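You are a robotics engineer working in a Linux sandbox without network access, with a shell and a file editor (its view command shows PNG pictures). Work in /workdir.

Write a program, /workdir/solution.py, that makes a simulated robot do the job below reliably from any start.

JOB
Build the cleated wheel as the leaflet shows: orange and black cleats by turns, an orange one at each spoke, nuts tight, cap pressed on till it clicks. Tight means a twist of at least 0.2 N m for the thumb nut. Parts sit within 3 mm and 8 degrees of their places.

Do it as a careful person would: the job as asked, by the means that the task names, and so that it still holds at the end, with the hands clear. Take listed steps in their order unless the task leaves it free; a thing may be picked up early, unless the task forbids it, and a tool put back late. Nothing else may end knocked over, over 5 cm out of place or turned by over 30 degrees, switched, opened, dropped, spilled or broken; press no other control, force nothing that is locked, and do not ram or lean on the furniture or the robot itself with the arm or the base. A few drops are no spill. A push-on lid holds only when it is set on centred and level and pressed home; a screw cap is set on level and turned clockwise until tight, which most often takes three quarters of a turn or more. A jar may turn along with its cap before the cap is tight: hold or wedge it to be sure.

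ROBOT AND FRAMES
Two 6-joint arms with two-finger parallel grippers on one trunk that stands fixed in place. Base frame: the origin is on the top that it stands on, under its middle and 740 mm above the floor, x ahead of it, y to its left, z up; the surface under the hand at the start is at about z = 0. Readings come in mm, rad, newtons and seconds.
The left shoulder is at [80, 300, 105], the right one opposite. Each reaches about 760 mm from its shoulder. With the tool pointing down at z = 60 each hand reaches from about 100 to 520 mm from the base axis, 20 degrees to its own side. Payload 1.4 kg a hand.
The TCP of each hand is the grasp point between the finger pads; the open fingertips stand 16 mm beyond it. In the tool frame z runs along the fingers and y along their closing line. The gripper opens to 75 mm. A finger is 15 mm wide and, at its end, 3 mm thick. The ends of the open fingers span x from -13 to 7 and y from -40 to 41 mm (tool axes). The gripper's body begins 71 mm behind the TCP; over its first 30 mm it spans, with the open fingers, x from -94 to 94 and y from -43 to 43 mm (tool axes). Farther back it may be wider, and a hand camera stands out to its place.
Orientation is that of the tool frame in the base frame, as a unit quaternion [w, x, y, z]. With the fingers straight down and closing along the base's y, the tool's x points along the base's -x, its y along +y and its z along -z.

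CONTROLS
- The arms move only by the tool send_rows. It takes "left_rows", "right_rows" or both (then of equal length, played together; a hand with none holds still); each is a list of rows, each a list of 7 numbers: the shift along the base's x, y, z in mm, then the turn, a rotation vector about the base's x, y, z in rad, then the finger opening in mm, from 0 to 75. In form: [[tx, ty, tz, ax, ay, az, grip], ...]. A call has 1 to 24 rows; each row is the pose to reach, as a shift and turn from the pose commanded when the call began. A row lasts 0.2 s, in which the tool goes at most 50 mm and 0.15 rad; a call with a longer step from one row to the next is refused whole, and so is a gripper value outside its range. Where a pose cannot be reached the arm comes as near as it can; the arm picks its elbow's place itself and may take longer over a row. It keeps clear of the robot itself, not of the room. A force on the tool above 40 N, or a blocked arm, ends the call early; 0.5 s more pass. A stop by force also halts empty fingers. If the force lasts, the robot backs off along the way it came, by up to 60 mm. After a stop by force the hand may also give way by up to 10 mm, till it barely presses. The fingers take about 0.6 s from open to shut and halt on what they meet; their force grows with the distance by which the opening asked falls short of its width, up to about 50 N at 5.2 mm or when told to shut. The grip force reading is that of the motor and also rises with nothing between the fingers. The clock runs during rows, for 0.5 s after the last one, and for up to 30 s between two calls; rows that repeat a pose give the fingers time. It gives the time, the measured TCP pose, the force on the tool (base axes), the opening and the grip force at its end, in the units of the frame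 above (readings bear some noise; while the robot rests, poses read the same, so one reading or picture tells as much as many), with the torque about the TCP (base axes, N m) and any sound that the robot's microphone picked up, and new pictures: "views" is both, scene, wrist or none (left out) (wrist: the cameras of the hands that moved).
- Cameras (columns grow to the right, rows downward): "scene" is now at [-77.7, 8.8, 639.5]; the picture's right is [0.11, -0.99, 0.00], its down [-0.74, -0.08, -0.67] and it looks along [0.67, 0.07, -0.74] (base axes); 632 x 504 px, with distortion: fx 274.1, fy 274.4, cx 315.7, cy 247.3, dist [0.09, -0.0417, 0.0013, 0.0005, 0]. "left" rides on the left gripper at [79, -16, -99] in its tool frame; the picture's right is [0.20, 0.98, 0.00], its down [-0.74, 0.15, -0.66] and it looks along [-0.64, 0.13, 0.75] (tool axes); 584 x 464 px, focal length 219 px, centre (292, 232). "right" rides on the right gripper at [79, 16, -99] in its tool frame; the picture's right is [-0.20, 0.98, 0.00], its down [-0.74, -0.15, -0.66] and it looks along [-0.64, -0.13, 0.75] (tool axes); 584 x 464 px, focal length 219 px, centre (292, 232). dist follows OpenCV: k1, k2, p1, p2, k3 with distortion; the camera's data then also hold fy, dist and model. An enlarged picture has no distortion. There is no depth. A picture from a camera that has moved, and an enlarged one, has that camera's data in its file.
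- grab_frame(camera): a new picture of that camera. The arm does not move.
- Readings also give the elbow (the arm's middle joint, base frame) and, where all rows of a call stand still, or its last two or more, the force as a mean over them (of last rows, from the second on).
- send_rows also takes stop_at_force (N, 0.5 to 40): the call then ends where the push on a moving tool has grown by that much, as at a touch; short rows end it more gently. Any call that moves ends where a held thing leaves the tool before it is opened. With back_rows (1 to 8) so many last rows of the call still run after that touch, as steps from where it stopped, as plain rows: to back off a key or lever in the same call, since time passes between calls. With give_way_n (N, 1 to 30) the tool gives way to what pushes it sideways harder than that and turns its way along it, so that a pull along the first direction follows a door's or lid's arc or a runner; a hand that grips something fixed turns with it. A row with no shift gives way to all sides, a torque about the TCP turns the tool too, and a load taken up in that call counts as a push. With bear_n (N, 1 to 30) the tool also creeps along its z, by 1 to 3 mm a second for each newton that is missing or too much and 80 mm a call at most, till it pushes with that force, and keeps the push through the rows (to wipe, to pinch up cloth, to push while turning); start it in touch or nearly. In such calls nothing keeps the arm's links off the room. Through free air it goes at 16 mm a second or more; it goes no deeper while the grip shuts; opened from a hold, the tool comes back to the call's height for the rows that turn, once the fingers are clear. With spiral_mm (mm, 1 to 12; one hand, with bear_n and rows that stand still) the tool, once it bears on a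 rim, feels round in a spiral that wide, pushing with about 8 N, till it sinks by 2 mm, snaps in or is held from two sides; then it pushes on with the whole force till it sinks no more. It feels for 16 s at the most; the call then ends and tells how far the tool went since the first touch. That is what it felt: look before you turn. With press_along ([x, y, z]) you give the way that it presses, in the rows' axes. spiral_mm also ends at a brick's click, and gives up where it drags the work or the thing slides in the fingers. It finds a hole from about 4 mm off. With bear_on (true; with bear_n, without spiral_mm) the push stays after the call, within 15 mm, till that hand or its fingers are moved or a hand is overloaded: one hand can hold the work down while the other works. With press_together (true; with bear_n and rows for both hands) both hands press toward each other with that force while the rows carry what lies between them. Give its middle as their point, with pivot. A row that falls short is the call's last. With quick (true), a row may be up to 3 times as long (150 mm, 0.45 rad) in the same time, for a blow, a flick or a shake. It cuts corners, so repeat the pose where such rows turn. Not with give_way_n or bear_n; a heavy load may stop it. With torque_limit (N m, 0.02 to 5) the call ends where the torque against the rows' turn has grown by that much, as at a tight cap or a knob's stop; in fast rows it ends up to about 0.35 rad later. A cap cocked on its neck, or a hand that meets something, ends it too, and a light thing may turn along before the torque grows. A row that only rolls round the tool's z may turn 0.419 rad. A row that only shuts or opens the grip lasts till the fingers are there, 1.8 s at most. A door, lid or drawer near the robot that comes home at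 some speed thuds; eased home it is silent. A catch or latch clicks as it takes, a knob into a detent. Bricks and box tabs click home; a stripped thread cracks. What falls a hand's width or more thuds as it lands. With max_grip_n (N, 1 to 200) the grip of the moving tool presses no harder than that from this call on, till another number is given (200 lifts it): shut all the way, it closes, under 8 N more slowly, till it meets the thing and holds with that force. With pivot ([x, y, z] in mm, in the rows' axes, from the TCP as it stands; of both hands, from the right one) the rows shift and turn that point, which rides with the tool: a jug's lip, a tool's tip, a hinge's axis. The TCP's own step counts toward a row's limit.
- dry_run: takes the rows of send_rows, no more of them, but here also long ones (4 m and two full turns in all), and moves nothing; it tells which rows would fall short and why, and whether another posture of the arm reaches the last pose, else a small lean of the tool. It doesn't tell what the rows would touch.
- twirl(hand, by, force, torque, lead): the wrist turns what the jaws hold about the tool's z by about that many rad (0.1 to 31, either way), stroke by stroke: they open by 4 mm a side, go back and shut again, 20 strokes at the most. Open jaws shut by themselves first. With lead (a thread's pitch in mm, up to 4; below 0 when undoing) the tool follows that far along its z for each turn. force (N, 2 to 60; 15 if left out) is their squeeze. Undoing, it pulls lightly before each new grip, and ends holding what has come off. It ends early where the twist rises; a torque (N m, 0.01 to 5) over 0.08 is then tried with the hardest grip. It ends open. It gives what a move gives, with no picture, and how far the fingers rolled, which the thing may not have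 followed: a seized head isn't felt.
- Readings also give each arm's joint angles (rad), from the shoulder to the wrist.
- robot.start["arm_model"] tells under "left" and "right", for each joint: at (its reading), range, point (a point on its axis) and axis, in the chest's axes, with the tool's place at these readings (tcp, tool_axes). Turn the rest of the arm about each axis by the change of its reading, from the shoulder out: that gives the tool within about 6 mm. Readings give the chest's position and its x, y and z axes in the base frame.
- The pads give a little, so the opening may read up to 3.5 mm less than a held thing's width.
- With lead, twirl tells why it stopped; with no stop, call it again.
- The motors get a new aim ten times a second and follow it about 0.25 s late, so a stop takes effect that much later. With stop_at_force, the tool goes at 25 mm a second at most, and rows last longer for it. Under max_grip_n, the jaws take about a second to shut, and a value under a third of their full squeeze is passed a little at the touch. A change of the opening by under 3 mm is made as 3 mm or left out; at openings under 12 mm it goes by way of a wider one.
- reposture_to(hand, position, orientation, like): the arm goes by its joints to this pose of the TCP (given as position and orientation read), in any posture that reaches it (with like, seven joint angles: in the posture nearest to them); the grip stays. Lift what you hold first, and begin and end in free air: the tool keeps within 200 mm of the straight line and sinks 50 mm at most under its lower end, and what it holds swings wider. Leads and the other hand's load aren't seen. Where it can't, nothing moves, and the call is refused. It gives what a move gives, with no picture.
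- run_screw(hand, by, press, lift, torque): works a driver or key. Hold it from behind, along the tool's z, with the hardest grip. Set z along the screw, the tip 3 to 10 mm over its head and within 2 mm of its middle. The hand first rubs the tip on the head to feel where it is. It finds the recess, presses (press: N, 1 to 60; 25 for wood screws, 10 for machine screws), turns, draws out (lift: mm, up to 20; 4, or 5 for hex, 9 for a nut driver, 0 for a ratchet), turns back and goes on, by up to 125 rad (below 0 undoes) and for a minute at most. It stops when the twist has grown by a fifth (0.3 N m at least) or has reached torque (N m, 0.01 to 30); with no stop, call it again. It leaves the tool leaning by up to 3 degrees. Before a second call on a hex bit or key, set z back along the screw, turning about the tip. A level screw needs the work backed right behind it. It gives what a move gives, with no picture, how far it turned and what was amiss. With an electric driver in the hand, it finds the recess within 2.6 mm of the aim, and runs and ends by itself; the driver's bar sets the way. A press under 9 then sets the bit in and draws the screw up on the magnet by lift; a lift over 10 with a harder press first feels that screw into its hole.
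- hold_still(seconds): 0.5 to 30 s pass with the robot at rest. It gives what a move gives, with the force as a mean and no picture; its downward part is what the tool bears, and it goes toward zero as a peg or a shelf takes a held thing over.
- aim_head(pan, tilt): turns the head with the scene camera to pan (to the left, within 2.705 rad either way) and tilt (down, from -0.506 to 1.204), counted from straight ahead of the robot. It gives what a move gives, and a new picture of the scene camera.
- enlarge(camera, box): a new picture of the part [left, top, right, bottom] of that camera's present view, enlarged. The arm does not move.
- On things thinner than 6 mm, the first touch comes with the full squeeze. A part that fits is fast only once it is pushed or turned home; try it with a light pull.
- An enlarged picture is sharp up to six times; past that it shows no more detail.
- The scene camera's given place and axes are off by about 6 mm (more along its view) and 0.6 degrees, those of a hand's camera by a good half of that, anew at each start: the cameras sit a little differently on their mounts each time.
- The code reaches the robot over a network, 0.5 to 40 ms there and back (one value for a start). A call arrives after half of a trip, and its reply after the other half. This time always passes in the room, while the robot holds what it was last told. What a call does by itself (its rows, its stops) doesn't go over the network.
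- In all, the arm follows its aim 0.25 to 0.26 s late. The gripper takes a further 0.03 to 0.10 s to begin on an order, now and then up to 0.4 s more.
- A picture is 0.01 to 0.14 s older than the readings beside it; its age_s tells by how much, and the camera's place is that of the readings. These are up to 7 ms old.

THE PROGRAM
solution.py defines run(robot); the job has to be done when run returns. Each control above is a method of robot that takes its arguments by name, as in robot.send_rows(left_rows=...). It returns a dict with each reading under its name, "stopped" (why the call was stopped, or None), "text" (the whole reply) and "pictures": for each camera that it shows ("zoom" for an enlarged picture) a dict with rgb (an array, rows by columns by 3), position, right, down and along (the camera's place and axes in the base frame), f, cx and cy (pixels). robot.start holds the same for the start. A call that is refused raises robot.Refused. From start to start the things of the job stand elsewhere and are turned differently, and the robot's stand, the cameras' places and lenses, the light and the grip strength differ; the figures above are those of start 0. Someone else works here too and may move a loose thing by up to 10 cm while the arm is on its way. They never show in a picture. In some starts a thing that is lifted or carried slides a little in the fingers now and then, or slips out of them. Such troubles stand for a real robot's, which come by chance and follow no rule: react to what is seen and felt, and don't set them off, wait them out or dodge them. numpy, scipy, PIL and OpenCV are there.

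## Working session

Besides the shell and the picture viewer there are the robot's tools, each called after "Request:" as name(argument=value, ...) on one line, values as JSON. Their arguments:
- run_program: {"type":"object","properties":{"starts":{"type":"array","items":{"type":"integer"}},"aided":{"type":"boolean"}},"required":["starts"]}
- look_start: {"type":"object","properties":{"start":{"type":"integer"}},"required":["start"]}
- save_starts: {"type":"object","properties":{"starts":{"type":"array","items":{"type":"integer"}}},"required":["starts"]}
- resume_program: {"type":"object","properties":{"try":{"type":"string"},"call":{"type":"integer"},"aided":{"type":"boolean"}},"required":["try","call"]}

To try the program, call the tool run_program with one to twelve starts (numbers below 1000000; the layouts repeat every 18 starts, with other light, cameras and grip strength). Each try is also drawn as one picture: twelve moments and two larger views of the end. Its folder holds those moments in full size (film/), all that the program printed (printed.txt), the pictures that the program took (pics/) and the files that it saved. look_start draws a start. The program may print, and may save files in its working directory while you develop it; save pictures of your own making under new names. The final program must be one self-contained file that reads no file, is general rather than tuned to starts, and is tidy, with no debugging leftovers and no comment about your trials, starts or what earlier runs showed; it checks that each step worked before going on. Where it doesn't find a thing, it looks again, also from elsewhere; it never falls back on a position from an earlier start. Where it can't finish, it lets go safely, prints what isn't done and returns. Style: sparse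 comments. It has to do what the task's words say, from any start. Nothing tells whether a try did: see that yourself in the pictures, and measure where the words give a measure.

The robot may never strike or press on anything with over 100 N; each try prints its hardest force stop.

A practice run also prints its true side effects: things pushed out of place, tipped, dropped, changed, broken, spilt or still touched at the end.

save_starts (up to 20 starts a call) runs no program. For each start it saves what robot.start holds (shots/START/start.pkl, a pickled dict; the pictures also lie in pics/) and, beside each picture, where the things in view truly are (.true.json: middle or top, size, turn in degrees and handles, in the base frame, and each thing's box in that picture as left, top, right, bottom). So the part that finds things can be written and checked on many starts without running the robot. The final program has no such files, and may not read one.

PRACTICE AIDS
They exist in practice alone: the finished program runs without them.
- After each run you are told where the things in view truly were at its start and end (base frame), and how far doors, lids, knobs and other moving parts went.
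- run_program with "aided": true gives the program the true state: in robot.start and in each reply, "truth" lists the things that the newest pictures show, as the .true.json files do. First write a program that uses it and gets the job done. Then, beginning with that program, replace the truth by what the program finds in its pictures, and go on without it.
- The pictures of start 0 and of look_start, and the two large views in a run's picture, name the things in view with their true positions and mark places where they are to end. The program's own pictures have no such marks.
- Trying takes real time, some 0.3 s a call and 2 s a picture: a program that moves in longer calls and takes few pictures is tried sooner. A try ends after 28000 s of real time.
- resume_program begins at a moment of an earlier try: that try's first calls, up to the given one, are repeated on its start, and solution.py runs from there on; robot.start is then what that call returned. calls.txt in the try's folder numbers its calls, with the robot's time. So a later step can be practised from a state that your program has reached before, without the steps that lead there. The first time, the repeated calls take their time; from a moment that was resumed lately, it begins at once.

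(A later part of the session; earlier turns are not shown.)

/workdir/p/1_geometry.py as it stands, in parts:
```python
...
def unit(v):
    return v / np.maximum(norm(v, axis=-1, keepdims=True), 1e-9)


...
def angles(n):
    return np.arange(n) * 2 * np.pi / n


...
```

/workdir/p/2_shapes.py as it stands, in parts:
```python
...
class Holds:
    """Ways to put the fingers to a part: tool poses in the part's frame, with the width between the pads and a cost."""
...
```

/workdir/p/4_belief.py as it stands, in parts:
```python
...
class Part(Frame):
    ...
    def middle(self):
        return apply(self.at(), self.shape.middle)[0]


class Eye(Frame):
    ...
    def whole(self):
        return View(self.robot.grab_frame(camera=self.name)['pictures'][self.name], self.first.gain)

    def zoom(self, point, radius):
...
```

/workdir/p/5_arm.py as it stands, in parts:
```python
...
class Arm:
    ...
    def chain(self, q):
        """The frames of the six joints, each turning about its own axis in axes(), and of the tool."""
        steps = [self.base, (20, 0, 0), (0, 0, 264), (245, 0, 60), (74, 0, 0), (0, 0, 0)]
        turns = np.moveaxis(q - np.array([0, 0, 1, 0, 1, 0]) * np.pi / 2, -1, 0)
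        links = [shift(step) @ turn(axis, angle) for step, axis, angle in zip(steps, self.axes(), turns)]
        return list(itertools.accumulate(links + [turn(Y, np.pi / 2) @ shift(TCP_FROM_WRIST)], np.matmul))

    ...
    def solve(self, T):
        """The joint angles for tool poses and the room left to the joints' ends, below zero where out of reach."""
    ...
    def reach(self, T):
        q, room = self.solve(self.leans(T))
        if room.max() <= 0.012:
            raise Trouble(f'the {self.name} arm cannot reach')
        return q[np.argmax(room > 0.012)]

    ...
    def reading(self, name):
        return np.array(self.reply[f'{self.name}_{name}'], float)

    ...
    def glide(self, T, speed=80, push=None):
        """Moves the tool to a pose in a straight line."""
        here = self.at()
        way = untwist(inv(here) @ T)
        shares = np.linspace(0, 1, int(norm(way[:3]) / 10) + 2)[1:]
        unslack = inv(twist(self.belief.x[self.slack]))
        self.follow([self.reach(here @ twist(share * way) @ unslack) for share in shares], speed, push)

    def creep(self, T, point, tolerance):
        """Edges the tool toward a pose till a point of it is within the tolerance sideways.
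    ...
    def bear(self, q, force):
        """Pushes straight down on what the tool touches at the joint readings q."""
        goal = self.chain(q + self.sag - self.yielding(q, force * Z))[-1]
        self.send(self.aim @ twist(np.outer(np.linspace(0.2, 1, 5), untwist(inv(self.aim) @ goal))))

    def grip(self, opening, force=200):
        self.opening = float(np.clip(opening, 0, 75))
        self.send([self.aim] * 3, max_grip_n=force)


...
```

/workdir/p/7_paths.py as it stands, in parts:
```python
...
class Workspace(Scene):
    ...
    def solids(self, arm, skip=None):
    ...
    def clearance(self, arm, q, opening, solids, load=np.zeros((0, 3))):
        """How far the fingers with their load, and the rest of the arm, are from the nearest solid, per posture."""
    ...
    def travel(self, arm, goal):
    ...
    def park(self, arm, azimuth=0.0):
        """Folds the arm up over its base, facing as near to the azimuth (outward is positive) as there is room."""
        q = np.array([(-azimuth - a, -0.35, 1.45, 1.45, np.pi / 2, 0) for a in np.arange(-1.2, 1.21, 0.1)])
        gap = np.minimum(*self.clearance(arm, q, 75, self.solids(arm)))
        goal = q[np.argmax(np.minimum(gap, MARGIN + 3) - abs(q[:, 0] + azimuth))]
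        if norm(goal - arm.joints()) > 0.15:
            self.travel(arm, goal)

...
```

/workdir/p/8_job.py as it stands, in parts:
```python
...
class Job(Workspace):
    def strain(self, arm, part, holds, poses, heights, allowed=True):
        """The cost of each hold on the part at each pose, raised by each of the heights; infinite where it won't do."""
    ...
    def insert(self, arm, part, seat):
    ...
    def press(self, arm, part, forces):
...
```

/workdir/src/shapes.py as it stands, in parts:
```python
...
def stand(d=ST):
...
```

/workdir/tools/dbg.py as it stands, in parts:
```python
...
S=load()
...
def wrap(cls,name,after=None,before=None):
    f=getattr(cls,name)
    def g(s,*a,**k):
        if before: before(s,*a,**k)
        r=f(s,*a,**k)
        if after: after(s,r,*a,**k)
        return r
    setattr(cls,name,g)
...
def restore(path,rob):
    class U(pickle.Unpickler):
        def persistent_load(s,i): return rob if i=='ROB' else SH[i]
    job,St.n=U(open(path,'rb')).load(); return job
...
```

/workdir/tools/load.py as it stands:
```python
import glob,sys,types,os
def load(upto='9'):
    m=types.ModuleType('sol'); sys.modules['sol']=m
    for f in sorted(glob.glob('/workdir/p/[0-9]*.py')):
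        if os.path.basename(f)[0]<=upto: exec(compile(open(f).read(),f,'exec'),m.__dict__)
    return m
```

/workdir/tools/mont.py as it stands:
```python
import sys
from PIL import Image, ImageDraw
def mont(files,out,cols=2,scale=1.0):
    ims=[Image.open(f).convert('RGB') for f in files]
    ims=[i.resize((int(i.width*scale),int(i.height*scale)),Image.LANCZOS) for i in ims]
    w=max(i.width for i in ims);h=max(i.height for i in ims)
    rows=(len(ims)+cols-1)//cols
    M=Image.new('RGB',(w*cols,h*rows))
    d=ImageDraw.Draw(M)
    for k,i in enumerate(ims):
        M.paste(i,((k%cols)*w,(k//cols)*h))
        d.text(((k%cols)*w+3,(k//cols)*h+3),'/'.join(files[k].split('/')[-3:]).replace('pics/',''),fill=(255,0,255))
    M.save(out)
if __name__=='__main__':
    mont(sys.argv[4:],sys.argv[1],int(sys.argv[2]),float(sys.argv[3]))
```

View /workdir/tmp/a.png

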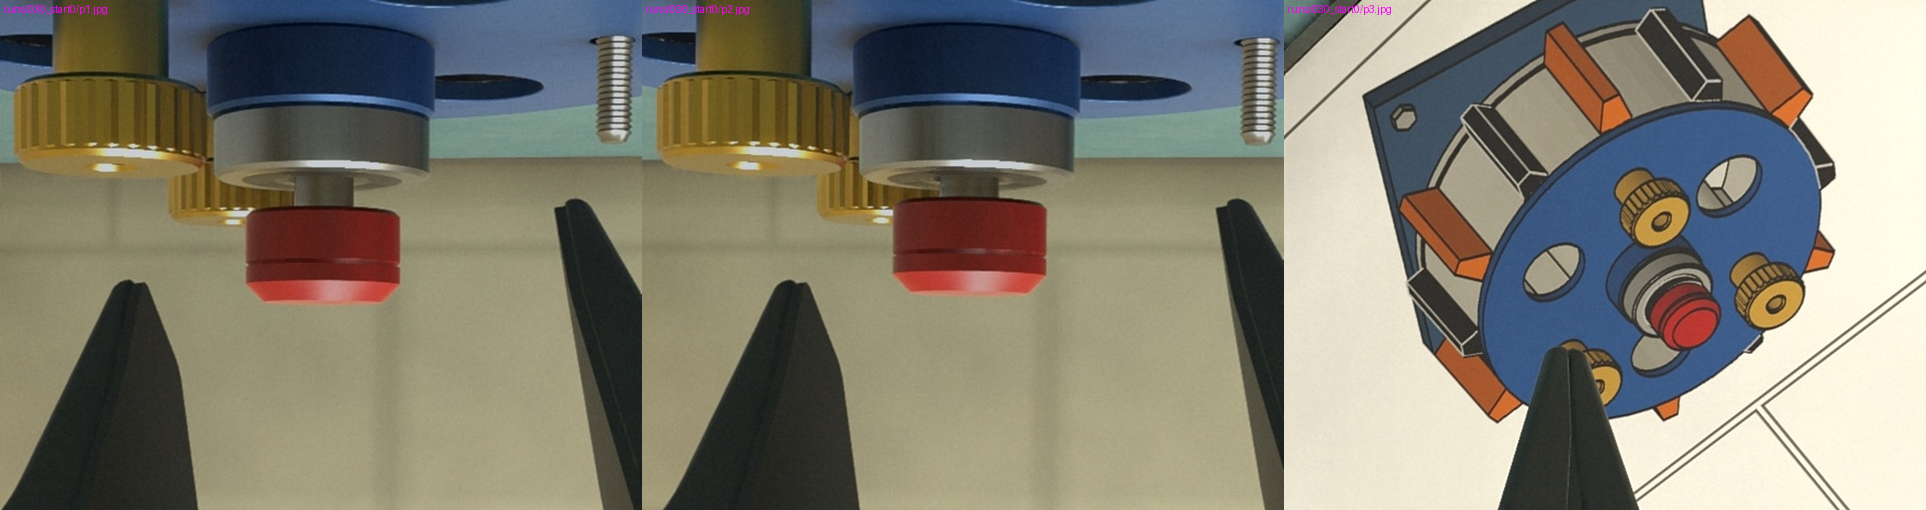

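View /workdir/start0/pics/000_scene.png

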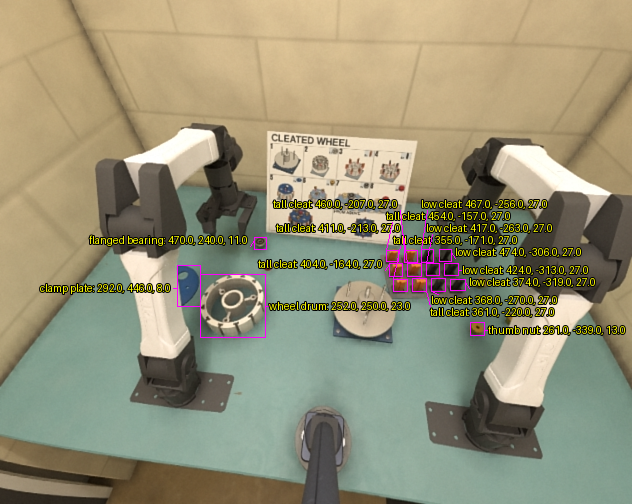

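```bash
cd /workdir && ls runs/030_start0 runs/029_start0 runs/027_start0; grep -h -E "PRESS|SEATED" runs/027_start0/log.txt runs/028_start0/log.txt runs/029_start0/log.txt runs/030_start0/log.txt | head -60; python3 -c "
import json
for t in json.load(open('shots/0/pics/000_scene.true.json')) if False else []: pass
"; ls shots/0 shots/0/pics; cat shots/0/pics/*scene.true.json | head -c 3000
```

```text
runs/027_start0:
calls.txt
film
film.png
log.txt
m.pkl
ov
p1123.jpg
p1124.jpg
p1126.jpg
p1127.jpg
p1129.jpg
p1130.jpg
p1132.jpg
p1133.jpg
p1135.jpg
p1136.jpg
p1138.jpg
p1139.jpg
pics
printed.txt
rows.pkl
solution.py

runs/029_start0:
calls.txt
film
film.png
log.txt
m.pkl
ov
pics
printed.txt
rows.pkl
solution.py

runs/030_start0:
calls.txt
film
film.png
log.txt
m.pkl
ov
p1.jpg
p2.jpg
p3.jpg
pics
printed.txt
rows.pkl
solution.py
[1114] SEATED [-0.04  0.29  5.65  0.41 -0.99  0.07]
[1124] PRESS 8 [ 0.4 -0.6  8.5] [ 0.07 -0.28 22.12]
[1127] PRESS 16 [ 1.6 -0.4 16.3] [-1.83 -0.92 19.05]
[1130] PRESS 22 [-0.1 -0.2 22.1] [-3.16 -1.97 17.68]
[1133] PRESS 28 [ 0.1 -1.7 25.6] [-4.33 -2.98 12.11]
[1136] PRESS 34 [-0.9 -0.7 33. ] [-4.53 -3.04  9.94]
[1143] SEATED [-0.1   0.3   5.04  0.87 -1.27  0.07]
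[1114] SEATED [-0.04  0.31  5.6   0.44 -0.95  0.06]
[1117] PRESS 18 [ 0.8 -0.8 15.1] [-3.95 -1.66 18.85]
[1118] PRESS 24 [ 0.1 -0.8 23. ] [-6.   -2.23 15.8 ]
[1119] PRESS 30 [-0.2 -0.1 27.6] [-6.08 -2.68 10.72]
[1120] PRESS 36 [-1.4 -0.2 35.8] [-6.27 -2.12  9.35]
[1116] SEATED [-0.03  0.31  5.6   0.46 -0.98  0.06]
[1125] PRESS 20 [-0.4 -0.8 20.2] [-0.94 -1.45 18.64]
[1128] PRESS 30 [-0.5 -1.1 27.3] [-2.83 -2.33 10.98]
[1119] SEATED [-0.07  0.5   5.47  0.55 -0.87  0.18]
[1128] PRESS 20 [ 0.1  0.  17.7] [-2.48 -1.01 18.53]
[1129] PRESS 30 [ 0.2 -0.8 28.2] [-4.25 -1.92 11.38]
shots/0:
pics
start.pkl

shots/0/pics:
000_left.json
000_left.png
000_left.true.json
000_right.json
000_right.png
000_right.true.json
000_scene.json
000_scene.png
000_scene.true.json
{"time_s": 0.0, "things": [{"name": "wheel drum", "centre": [252.0, 250.0, 23.0], "size": [150.0, 150.0, 46.0], "yaw": -95.0, "tilt": 0, "foot_top_z": [0.0, 46.0], "box": [200, 274, 265, 337]}, {"name": "tall cleat", "centre": [355.0, -171.0, 27.0], "size": [25.0, 14.0, 45.0], "yaw": -82.0, "tilt": 0, "foot_top_z": [4.0, 49.0], "box": [393, 279, 407, 291]}, {"name": "low cleat", "centre": [368.0, -270.0, 27.0], "size": [19.0, 14.0, 45.0], "yaw": -82.0, "tilt": 0, "foot_top_z": [4.0, 49.0], "box": [431, 278, 445, 291]}, {"name": "tall cleat", "centre": [361.0, -220.0, 27.0], "size": [25.0, 14.0, 45.0], "yaw": -82.0, "tilt": 0, "foot_top_z": [4.0, 49.0], "box": [412, 278, 426, 291]}, {"name": "low cleat", "centre": [374.0, -319.0, 27.0], "size": [19.0, 14.0, 45.0], "yaw": -82.0, "tilt": 0, "foot_top_z": [4.0, 49.0], "box": [450, 279, 465, 290]}, {"name": "tall cleat", "centre": [404.0, -164.0, 27.0], "size": [25.0, 14.0, 45.0], "yaw": -82.0, "tilt": 0, "foot_top_z": [4.0, 49.0], "box": [389, 263, 402, 276]}, {"name": "low cleat",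 "centre": [417.0, -263.0, 27.0], "size": [19.0, 14.0, 45.0], "yaw": -82.0, "tilt": 0, "foot_top_z": [4.0, 49.0], "box": [426, 263, 439, 275]}, {"name": "tall cleat", "centre": [411.0, -213.0, 27.0], "size": [25.0, 14.0, 45.0], "yaw": -82.0, "tilt": 0, "foot_top_z": [4.0, 49.0], "box": [407, 263, 421, 276]}, {"name": "low cleat", "centre": [424.0, -313.0, 27.0], "size": [19.0, 14.0, 45.0], "yaw": -82.0, "tilt": 0, "foot_top_z": [4.0, 49.0], "box": [444, 263, 458, 275]}, {"name": "tall cleat", "centre": [454.0, -157.0, 27.0], "size": [25.0, 14.0, 45.0], "yaw": -82.0, "tilt": 0, "foot_top_z": [4.0, 49.0], "box": [386, 250, 398, 261]}, {"name": "low cleat", "centre": [467.0, -256.0, 27.0], "size": [19.0, 14.0, 45.0], "yaw": -82.0, "tilt": 0, "foot_top_z": [4.0, 49.0], "box": [421, 249, 433, 262]}, {"name": "tall cleat", "centre": [460.0, -207.0, 27.0], "size": [25.0, 14.0, 45.0], "yaw": -82.0, "tilt": 0, "foot_top_z": [4.0, 49.0], "box": [404, 250, 417, 262]}, {"name": "low cleat", "centre": [474.0, -306.0, 27.0], "size": [19.0, 14.0, 45.0], "yaw": -82.0, "tilt": 0, "foot_top_z": [4.0, 49.0], "box": [439, 249, 451, 261]}, {"name": "clamp plate", "centre": [292.0, 446.0, 8.0], "size": [152.0, 152.0, 16.0], "yaw": -114.0, "tilt": 0, "foot_top_z": [0.0, 16.0], "box": [177, 265, 200, 306]}, {"name": "flanged bearing", "centre": [470.0, 240.0, 11.0], "size": [36.0, 36.0, 22.0], "yaw": -83.0, "tilt": 0, "foot_top_z": [0.0, 22.0], "box": [254, 237, 266, 249]}, {"name": "thumb nut", "centre": [261.0, -339.0, 13.0], "size": [26.0, 26.0, 25.0], "yaw": -65.0, "tilt": 0, "foot_top_z": [0.0, 25.0], "box": [470, 322, 484, 335]}]}
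```

```bash
cd /workdir && tail -22 runs/030_start0/calls.txt | cut -c1-400; grep -il -E "click|thud|sound|heard" runs/*/calls.txt runs/*/log.txt runs/*/printed.txt; python3 -c "
import pickle
s=pickle.load(open('shots/0/start.pkl','rb')); print(s.keys()); print(s['text'])"
```

```text
1116 1197.4 s send_rows
1117 1197.4 s enlarge
1118 1197.6 s enlarge
1119 1197.8 s enlarge
1120 1199.6 s send_rows
1121 1200.3 s send_rows
1122 1201.0 s send_rows
1123 1201.8 s send_rows
1124 1202.5 s send_rows
1125 1203.3 s send_rows
1126 1204.0 s send_rows
1127 1205.8 s send_rows
1128 1207.3 s send_rows
1129 1208.9 s send_rows
1130 1210.5 s send_rows
1131 1211.8 s send_rows
1132 1215.0 s send_rows
1133 1219.1 s send_rows
1134 1219.2 s enlarge
1135 1223.4 s send_rows
1136 1226.6 s send_rows
1137 1226.6 s enlarge
dict_keys(['stopped', 'text', 'time_s', 'left_position', 'left_orientation', 'left_contact_force', 'left_moment', 'left_opening', 'left_grip_force', 'left_joint angles', 'left_elbow', 'right_position', 'right_orientation', 'right_contact_force', 'right_moment', 'right_opening', 'right_grip_force', 'right_joint angles', 'right_elbow', 'chest position', 'chest axes', 'head pan, tilt', 'pictures', 'arm_model'])
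time_s: 0.0
left_position: [396.7, 295.9, 114.7]
left_orientation: [-0.009, -0.001, 1.0, -0.003]
left_contact_force: [0.0, -0.1, 0.3]
left_moment: [-0.01, 0.01, 0.0]
left_opening: 75.1
left_grip_force: 0.0
left_joint angles: [0.009, 0.442, 0.0, 1.328, 1.389, 1.566, 0.009]
left_elbow: [193.0, 298.9, 343.9]
right_position: [396.9, -296.1, 120.3]
right_orientation: [-0.016, 0.001, 1.0, 0.004]
right_contact_force: [0.8, 0.4, 0.1]
right_moment: [-0.03, -0.02, 0.02]
right_opening: 75.1
right_grip_force: 0.0
right_joint angles: [0.007, 0.459, 0.0, 1.283, 1.431, 1.564, 0.009]
right_elbow: [197.2, -299.0, 341.8]
chest position: [0.2, 0.1, 105.2]
chest axes: [[1.0, 0.0, 0.0], [0.0, 1.0, 0.0], [0.0, 0.0, 1.0]]
head pan, tilt: [0.106, 0.838]
```

```bash
cd /workdir && cat > solution.py <<'EOF'
import sys; sys.path.insert(0,'/workdir/tools')
def run(robot):
    import dbg
    from dbg import S,log,np,K,cv2
    @dbg.guard
    def main(r):
        job=dbg.restore('/workdir/runs/026_start0/ck/1109.pkl',r)
        part=job.cap; arm=job.arms[0]
        job.press(arm, part, (20, 30))
        g=part.shape.grips
        k=(job.strain(arm,part,g,part.at()[None],[0,15])[0]+g.costs).argmin()
        arm.grip(45)
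        T=part.at()@S.up(-2)@g.poses[k]
        job.travel(arm,arm.reach(S.up(30)@T)); arm.glide(T,40); arm.creep(T,10*S.Z,1)
        arm.grip(0)
        for f in (0,-4,-8,-12,-16,-20,-24,-28):
            arm.bear(arm.q,f)
            log('PULL',f,arm.reading('contact_force'),(S.inv(job.stand.at())@arm.at())[:3,3],arm.reading('opening'))
        arm.bear(arm.q,0)
        arm.glide(S.up(40)@arm.at())
        job.park(arm)
        log(arm.reading('opening'),arm.at()[:3,3])
        arm.grip(75)
        x=r.hold_still(seconds=1); log(x.keys(), arm.reply.keys())
        job.head.whole()
    main(robot)
EOF
```

```text
(no output)
```

Request:
resume_program(try="026_start0", call=1109)

```text
start 0: the program ran to its end; ended at 1218 s after 29 calls; force stops 0; side effects: sand cap is still touched; picture: runs/031_start0/film.png
truly, at the start (base frame, mm): wheel drum middle [252.0, 250.0, 23.0], turned -95.0 degrees; tall cleat middle [355.0, -171.0, 27.0], turned -82.0 degrees; low cleat middle [368.0, -270.0, 27.0], turned -82.0 degrees; tall cleat middle [361.0, -220.0, 27.0], turned -82.0 degrees; low cleat middle [374.0, -319.0, 27.0], turned -82.0 degrees; tall cleat middle [404.0, -164.0, 27.0], turned -82.0 degrees; low cleat middle [417.0, -263.0, 27.0], turned -82.0 degrees; tall cleat middle [411.0, -213.0, 27.0], turned -82.0 degrees; low cleat middle [424.0, -313.0, 27.0], turned -82.0 degrees; tall cleat middle [454.0, -157.0, 27.0], turned -82.0 degrees; low cleat middle [467.0, -256.0, 27.0], turned -82.0 degrees; tall cleat middle [460.0, -207.0, 27.0], turned -82.0 degrees; low cleat middle [474.0, -306.0, 27.0], turned -82.0 degrees; clamp plate middle [292.0, 446.0, 8.0], turned -114.0 degrees; flanged bearing middle [470.0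, 240.0, 11.0], turned -83.0 degrees; thumb nut middle [261.0, -339.0, 13.0], turned -65.0 degrees
truly, at the end (base frame, mm): wheel drum middle [275.0, -75.0, 58.0], turned -90.0 degrees; tall cleat middle [196.0, -75.0, 58.0], turned -180.0 degrees; low cleat middle [209.0, -38.0, 58.0], turned 150.0 degrees; tall cleat middle [353.0, -75.0, 58.0], turned 1.0 degrees; low cleat middle [340.0, -112.0, 58.0], turned -29.0 degrees; tall cleat middle [235.0, -143.0, 58.0], turned -120.0 degrees; low cleat middle [209.0, -113.0, 58.0], turned -150.0 degrees; tall cleat middle [313.0, -7.0, 58.0], turned 60.0 degrees; low cleat middle [340.0, -37.0, 58.0], turned 30.0 degrees; tall cleat middle [314.0, -143.0, 58.0], turned -60.0 degrees; low cleat middle [275.0, -150.0, 58.0], turned -89.0 degrees; tall cleat middle [235.0, -8.0, 58.0], turned 120.0 degrees; low cleat middle [274.0, -1.0, 58.0], turned 91.0 degrees; clamp plate middle [275.0, -76.0, 89.0], turned 150.0 degrees; flanged bearing middle [275.0, -75.0, 96.0], turned -142.0 degrees; thumb nut middle [299.0, -117.0, 98.0], turned -68.0 degrees
Traceback (most recent call last):
  File "/workdir/tools/dbg.py", line 75, in run
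    try: f(Rob(robot))
         ~^^^^^^^^^^^^
  File "solution.py", line 20, in main
    arm.glide(S.up(40)@arm.at())
    ~~~~~~~~~^^^^^^^^^^^^^^^^^^^
  File "/workdir/p/5_arm.py", line 155, in glide
    self.follow([self.reach(here @ twist(share * way) @ unslack) for share in shares], speed, push)
                 ~~~~~~~~~~^^^^^^^^^^^^^^^^^^^^^^^^^^^^^^^^^^^^^
  File "/workdir/p/5_arm.py", line 67, in reach
    raise Trouble(f'the {self.name} arm cannot reach')
sol.Trouble: the left arm cannot reach
```

```bash
cd /workdir && grep -v -E "match|creep" runs/031_start0/log.txt | cut -c1-700
```

```text
[1110]   grip left (np.float64(0.0), 10) 0.0 2.3
[1111]   move left 1 [274. -67. 168.] err [ 0.5  0.4 -3.2] [ 2.  3.  8. -4. 11.  4.] F [ 0.2 -1.4  1.2]
[1114] SEATED [-0.04  0.3   5.62  0.48 -0.84  0.05]
[1115]   move left 2 [274. -67. 149.] err [-0.6  0.5 -3. ] [1. 5. 4. 1. 1. 2.] F [ 1.1 -1.1  0.8]
[1121]   move left 2 [274. -67. 138.] err [ 0.2 -1.4  6.8] [  0.  -3. -21.  12.  -4.  -3.] F [ 0.1 -1.1  4.9]
[1122] PRESS 20 [ 0.4 -0.3 17.6] [-2.54 -0.89 18.49]
[1123] PRESS 30 [ 0.6 -2.  26.8] [-4.55 -1.96 11.03]
[1125]   move left 4 [273. -67. 173.] err [-0.5  0.9  1.4] [-0. -7.  5. -1. -0. -1.] F [-1.4  2.2 -1.8]
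[1126]   grip left (45,) 44.9 0.0
[1127]   move left 1 [274. -68. 159.] err [-0.9 -0.1 -3.3] [ -0.  -1.  15. -10.  -4.   4.] F [ 0.7 -1.3  1.1]
[1128]   move left 3 [274. -68. 129.] err [ 0.1  0.3 -2.3] [ 2.  5.  1.  0.  5. -3.] F [ 1.1 -1.5  1. ]
[1129]   grip left (0,) 24.9 49.8
[1130] PULL 0 [ 0.6 -0.6  0.2] [ -3.31  -1.52 124.08] 24.9
[1131] PULL -4 [-0.3 -0.4  0.2] [ -2.35  -1.5  128.83] 24.9
[1132] PULL -8 [ 0.6 -0.9  1. ] [  9.49   4.57 151.22] 24.9
[1133] PULL -12 [-0.5  0.8 -1.2] [ 27.82  14.09 192.83] 24.9
[1134] PULL -16 [-0.5  1.5 -2. ] [ 54.06  28.43 275.74] 24.9
[1135] PULL -20 [-0.4  1.8 -2.2] [ 66.75  34.8  434.14] 24.9
[1136] PULL -24 [-0.4  0.8 -0.2] [-28.87 -21.74 689.3 ] 24.9
[1137] PULL -28 [ 0.7  1.2 -0.1] [-248.12 -142.41  836.58] 24.9
[1138] Traceback (most recent call last):
  File "/workdir/tools/dbg.py", line 75, in run
    try: f(Rob(robot))
         ~^^^^^^^^^^^^
  File "solution.py", line 20, in main
    arm.glide(S.up(40)@arm.at())
    ~~~~~~~~~^^^^^^^^^^^^^^^^^^^
  File "/workdir/p/5_arm.py", line 155, in glide
    self.follow([self.reach(here @ twist(share * way) @ unslack) for share in shares], speed, push)
                 ~~~~~~~~~~^^^^^^^^^^^^^^^^^^^^^^^^^^^^^^^^^^^^^
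  File "/workdir/p/5_arm.py", line 67, in reach
    raise Trouble(f'the {self.name} arm cannot reach')
sol.Trouble: the left arm cannot reach

[1138] cpu 1
```

```bash
cd /workdir && cat > tools/side.py <<'EOF'
from dbg import S,log,np,cv2
def aimcam(job,a,p,dist,want):
    q=S.RANDOM.uniform(S.LOW+.1,S.HIGH-.1,(150000,6)); q[:,0]=S.RANDOM.uniform(-.5,1.5,len(q))
    C=a.chain(q)[-1]@a.eye.local; v=p-C[:,:3,3]; d=S.norm(v,axis=1)
    cost=abs(d-dist)/100+3*(1-(S.unit(v)*C[:,:3,2]).sum(1))+want(S.unit(v))
    i=np.argsort(cost)[:400]; q=q[i]
    g=np.minimum(*job.clearance(a,q,75,job.solids(a)))
    q2,room=a.solve(a.chain(q)[-1])
    job.travel(a,q[(g>40)&(room>.1)&(S.norm(q2-q,axis=1)<.01)][0])
def shot(e,p,rad,n):
    v=e.zoom(p,rad); im=v.rgb[...,::-1].clip(0,255).astype('u1')
    if e.at()[2,1]>0: im=im[::-1,::-1]
    cv2.imwrite(f'p{n}.jpg',im)
EOF
cat > solution.py <<'EOF'
import sys; sys.path.insert(0,'/workdir/tools')
def run(robot):
    import dbg
    from dbg import S,log,np,K,cv2
    from side import aimcam,shot
    @dbg.guard
    def main(r):
        job=dbg.restore('/workdir/runs/026_start0/ck/1109.pkl',r)
        part=job.cap; arm=job.arms[0]; R=job.arms[1]
        job.park(arm)
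        aimcam(job,R,part.middle(),240,lambda u:3*abs(u[:,2]+.05))
        shot(R.eye,part.middle(),20,0)
        n=[0]
        def after(s,res,q,f):
            n[0]+=1; shot(R.eye,part.middle(),20,n[0])
        dbg.wrap(S.Arm,'bear',after)
        job.press(arm, part, (12, 18, 22, 26, 30, 34, 38))
        shot(R.eye,part.middle(),20,9)
    main(robot)
EOF
```

```text
(no output)
```

Request:
resume_program(try="026_start0", call=1109)

```text
start 0: the program ran to its end; ended at 1214 s after 32 calls; force stops 0; side effects: none; picture: runs/032_start0/film.png
truly, at the start (base frame, mm): wheel drum middle [252.0, 250.0, 23.0], turned -95.0 degrees; tall cleat middle [355.0, -171.0, 27.0], turned -82.0 degrees; low cleat middle [368.0, -270.0, 27.0], turned -82.0 degrees; tall cleat middle [361.0, -220.0, 27.0], turned -82.0 degrees; low cleat middle [374.0, -319.0, 27.0], turned -82.0 degrees; tall cleat middle [404.0, -164.0, 27.0], turned -82.0 degrees; low cleat middle [417.0, -263.0, 27.0], turned -82.0 degrees; tall cleat middle [411.0, -213.0, 27.0], turned -82.0 degrees; low cleat middle [424.0, -313.0, 27.0], turned -82.0 degrees; tall cleat middle [454.0, -157.0, 27.0], turned -82.0 degrees; low cleat middle [467.0, -256.0, 27.0], turned -82.0 degrees; tall cleat middle [460.0, -207.0, 27.0], turned -82.0 degrees; low cleat middle [474.0, -306.0, 27.0], turned -82.0 degrees; clamp plate middle [292.0, 446.0, 8.0], turned -114.0 degrees; flanged bearing middle [470.0, 240.0, 11.0], turned -83.0 degrees; thumb nut middle [261.0, -339.0, 13.0], turned -65.0 degrees
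truly, at the end (base frame, mm): wheel drum middle [275.0, -75.0, 58.0], turned -90.0 degrees; tall cleat middle [196.0, -75.0, 58.0], turned -180.0 degrees; low cleat middle [209.0, -38.0, 58.0], turned 150.0 degrees; tall cleat middle [353.0, -75.0, 58.0], turned 1.0 degrees; low cleat middle [340.0, -112.0, 58.0], turned -29.0 degrees; tall cleat middle [235.0, -143.0, 58.0], turned -120.0 degrees; low cleat middle [209.0, -113.0, 58.0], turned -150.0 degrees; tall cleat middle [313.0, -7.0, 58.0], turned 60.0 degrees; low cleat middle [340.0, -37.0, 58.0], turned 30.0 degrees; tall cleat middle [314.0, -143.0, 58.0], turned -60.0 degrees; low cleat middle [275.0, -150.0, 58.0], turned -89.0 degrees; tall cleat middle [235.0, -8.0, 58.0], turned 120.0 degrees; low cleat middle [274.0, -1.0, 58.0], turned 91.0 degrees; clamp plate middle [275.0, -76.0, 89.0], turned 150.0 degrees; flanged bearing middle [275.0, -75.0, 96.0], turned -142.0 degrees; thumb nut middle [299.0, -117.0, 98.0], turned -68.0 degrees
```

```bash
cd /workdir && grep -v -E "match|creep" runs/032_start0/log.txt | cut -c1-700; python3 tools/mont.py tmp/a.png 5 0.6 runs/032_start0/p?.jpg
```

```text
[1110]   move left 1 [278. 300. 294.] err [1.1 2.7 0.5] [-10.   5.  -5.   1.   1.  -9.] F [ 0.1 -1.1  0.9]
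[1112]   move right 1 [ 257. -191.  136.] err [0.4 1.  3.6] [  8. -12.  -7.  -2.   5.   5.] F [ 0.6 -0.4  0.8]
[1114]   grip left (np.float64(0.0), 10) 0.0 39.0
[1115]   move left 1 [274. -67. 168.] err [-2.1 -2.1  3. ] [  5. -13.  10. -14.  -1.  11.] F [ 0.7 -0.1  0.7]
[1118] SEATED [-0.04  0.3   5.6   0.52 -0.98  0.05]
[1119]   move left 3 [274. -67. 149.] err [-0.9  0.1 -3. ] [ 4. -1. 12. -7.  6.  3.] F [ 0.8 -1.4  2. ]
[1123]   move left 2 [274. -67. 138.] err [-0.9 -1.1  7.5] [  2.  -9. -15.  10.  -3.  -1.] F [-0.7 -1.6  2.8]
[1125] PRESS 12 [ 0.5 -1.  11.1] [-0.8  -2.32 21.17]
[1127] PRESS 18 [-0.1 -0.1 16.6] [-2.55 -2.51 19.  ]
[1129] PRESS 22 [ 0.3 -0.4 20.2] [-3.43 -2.63 17.21]
[1131] PRESS 26 [-0.8 -0.8 25. ] [-4.22 -3.12 14.12]
[1133] PRESS 30 [-1.2  0.6 28.1] [-4.39 -3.34 11.13]
[1135] PRESS 34 [-0.7  0.  34.3] [-4.45 -3.28 10.36]
[1137] PRESS 38 [-1.3  1.3 35.6] [-4.43 -3.67  9.37]
[1140]   move left 3 [272. -67. 173.] err [-0.1  0.6 -0.8] [ 0. -4.  9. -5.  1.  1.] F [-0.8  2.  -0.9]
[1141] cpu 1
```

View /workdir/tmp/a.png

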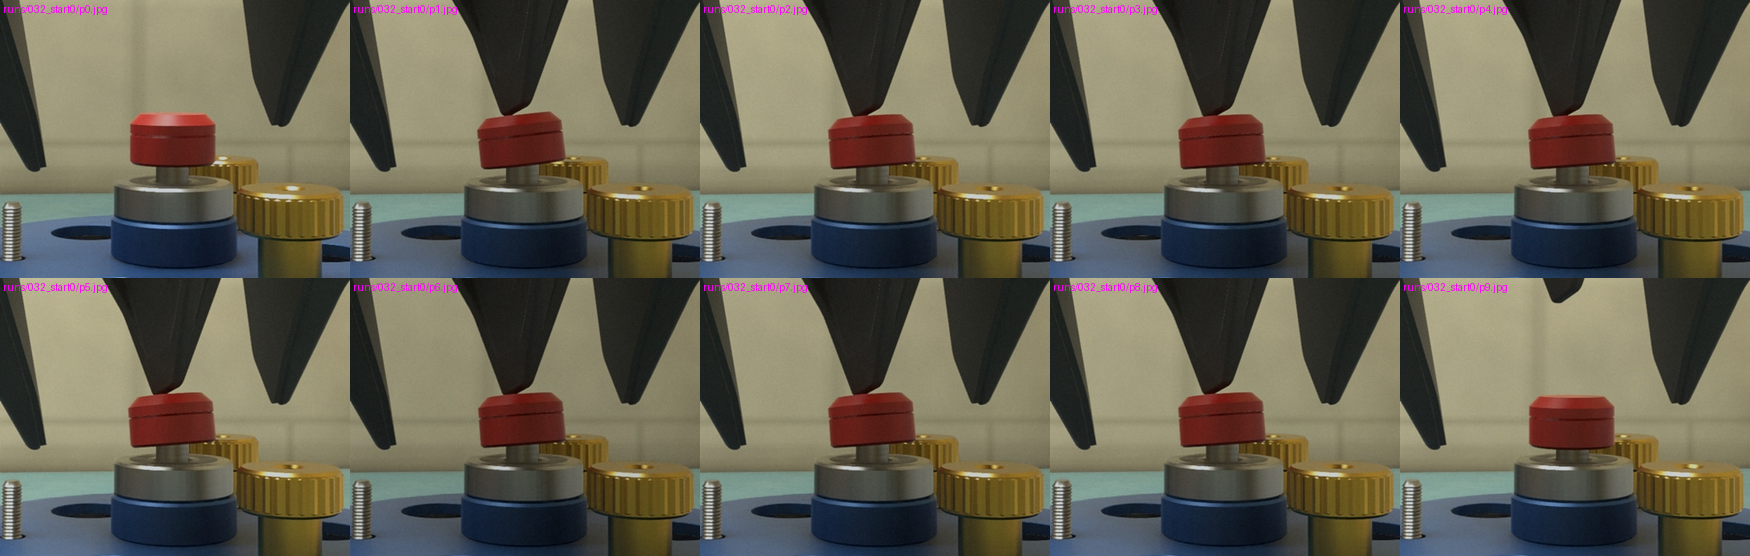

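```bash
cd /workdir && cat > solution.py <<'EOF'
import sys; sys.path.insert(0,'/workdir/tools')
def run(robot):
    import dbg
    from dbg import S,log,np,K,cv2
    from side import aimcam,shot
    @dbg.guard
    def main(r):
        job=dbg.restore('/workdir/runs/026_start0/ck/1109.pkl',r)
        part=job.cap; arm=job.arms[1]; R=job.arms[0]
        job.park(R)
        aimcam(job,R,part.middle(),260,lambda u:3*abs(u[:,2]+.05))
        shot(R.eye,part.middle(),20,0)
        n=[0]
        def after(s,res,q,f):
            n[0]+=1; shot(R.eye,part.middle(),20,n[0])
        dbg.wrap(S.Arm,'bear',after)
        S.CAP.pushes=S.Holds(); S.CAP.pushes.add((0,0,16),8,S.angles(24),[0],S.TIP)
        job.press(arm, part, (8, 12, 18, 22, 26, 30, 34))
        shot(R.eye,part.middle(),20,9)
    main(robot)
EOF
```

```text
(no output)
```

Request:
resume_program(try="026_start0", call=1109)

```text
start 0: the program ran to its end; ended at 1213 s after 32 calls; force stops 0; side effects: none; picture: runs/033_start0/film.png
truly, at the start (base frame, mm): wheel drum middle [252.0, 250.0, 23.0], turned -95.0 degrees; tall cleat middle [355.0, -171.0, 27.0], turned -82.0 degrees; low cleat middle [368.0, -270.0, 27.0], turned -82.0 degrees; tall cleat middle [361.0, -220.0, 27.0], turned -82.0 degrees; low cleat middle [374.0, -319.0, 27.0], turned -82.0 degrees; tall cleat middle [404.0, -164.0, 27.0], turned -82.0 degrees; low cleat middle [417.0, -263.0, 27.0], turned -82.0 degrees; tall cleat middle [411.0, -213.0, 27.0], turned -82.0 degrees; low cleat middle [424.0, -313.0, 27.0], turned -82.0 degrees; tall cleat middle [454.0, -157.0, 27.0], turned -82.0 degrees; low cleat middle [467.0, -256.0, 27.0], turned -82.0 degrees; tall cleat middle [460.0, -207.0, 27.0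], turned -82.0 degrees; low cleat middle [474.0, -306.0, 27.0], turned -82.0 degrees; clamp plate middle [292.0, 446.0, 8.0], turned -114.0 degrees; flanged bearing middle [470.0, 240.0, 11.0], turned -83.0 degrees; thumb nut middle [261.0, -339.0, 13.0], turned -65.0 degrees
truly, at the end (base frame, mm): wheel drum middle [275.0, -75.0, 58.0], turned -90.0 degrees; tall cleat middle [196.0, -75.0, 58.0], turned -180.0 degrees; low cleat middle [209.0, -38.0, 58.0], turned 150.0 degrees; tall cleat middle [353.0, -75.0, 58.0], turned 1.0 degrees; tall cleat middle [235.0, -143.0, 58.0], turned -120.0 degrees; low cleat middle [209.0, -113.0, 58.0], turned -150.0 degrees; tall cleat middle [313.0, -7.0, 58.0], turned 60.0 degrees; low cleat middle [340.0, -37.0, 58.0], turned 30.0 degrees; tall cleat middle [314.0, -143.0, 58.0], turned -60.0 degrees; low cleat middle [275.0, -150.0, 58.0], turned -89.0 degrees; tall cleat middle [235.0, -8.0, 58.0], turned 120.0 degrees; low cleat middle [274.0, -1.0, 58.0], turned 91.0 degrees; clamp plate middle [275.0, -76.0, 89.0], turned 150.0 degrees; flanged bearing middle [275.0, -75.0, 96.0], turned -142.0 degrees; thumb nut middle [299.0, -117.0, 98.0], turned -68.0 degrees; thumb nut middle [299.0, -33.0, 98.0], turned -178.0 degrees
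```

```bash
cd /workdir && grep -v -E "match|creep" runs/033_start0/log.txt | cut -c1-700; python3 tools/mont.py tmp/a.png 5 0.6 runs/033_start0/p?.jpg
```

```text
[1110]   move left 1 [278. 300. 294.] err [0.7 2.7 0.6] [-11.   2.  -4.  -0.  -1. -10.] F [ 0.6 -1.4  1.8]
[1111]   move left 1 [259.  77. 111.] err [ 0.2  0.1 -1.1] [-2.  7. -3.  4. -4. -3.] F [ 0.1 -0.3  1. ]
[1113]   grip right (np.float64(8.0), 10) 9.6 0.0
[1114]   move right 1 [276. -71. 169.] err [-3.4 -0.3  1.2] [ -0.  -4.   1.   8. -11.  -6.] F [ 0.  -0.1  0.2]
[1117] SEATED [-0.06  0.2   5.85  0.68 -1.97  0.04]
[1118]   move right 3 [276. -71. 150.] err [-1.   0.8  4.4] [  1.  -6. -10.   8.  -5.  -5.] F [-0.5  0.1  1.1]
[1123]   move right 2 [276. -71. 139.] err [-0.8  1.   3.5] [  3.  -0. -13.  12.  -3.   2.] F [ 0.5 -1.3  5. ]
[1125] PRESS 8 [-0.5 -0.4  6.9] [-0.49 -0.58 20.01]
[1127] PRESS 12 [ 1.2 -0.2 11. ] [-0.23 -0.47 19.71]
[1128] send_rows ['heard: snap'] None
[1129] PRESS 18 [-1.6 -1.7 15.4] [ 0.79 -0.49 18.18]
[1131] PRESS 22 [-0.9  0.3 19.6] [ 0.95 -0.93 17.36]
[1133] PRESS 26 [-0.6 -0.5 21.3] [ 1.96 -1.51 13.7 ]
[1135] PRESS 30 [-0.5 -1.9 28.8] [ 1.68 -0.99 12.92]
[1137] PRESS 34 [-2.  -1.5 30.9] [ 2.34 -1.16 12.49]
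[1140]   move right 4 [275. -70. 172.] err [0.4 1.6 0.5] [ 0.  0. -1. -5. -5. -2.] F [-0.3  0.  -0.9]
[1141] cpu 1
```

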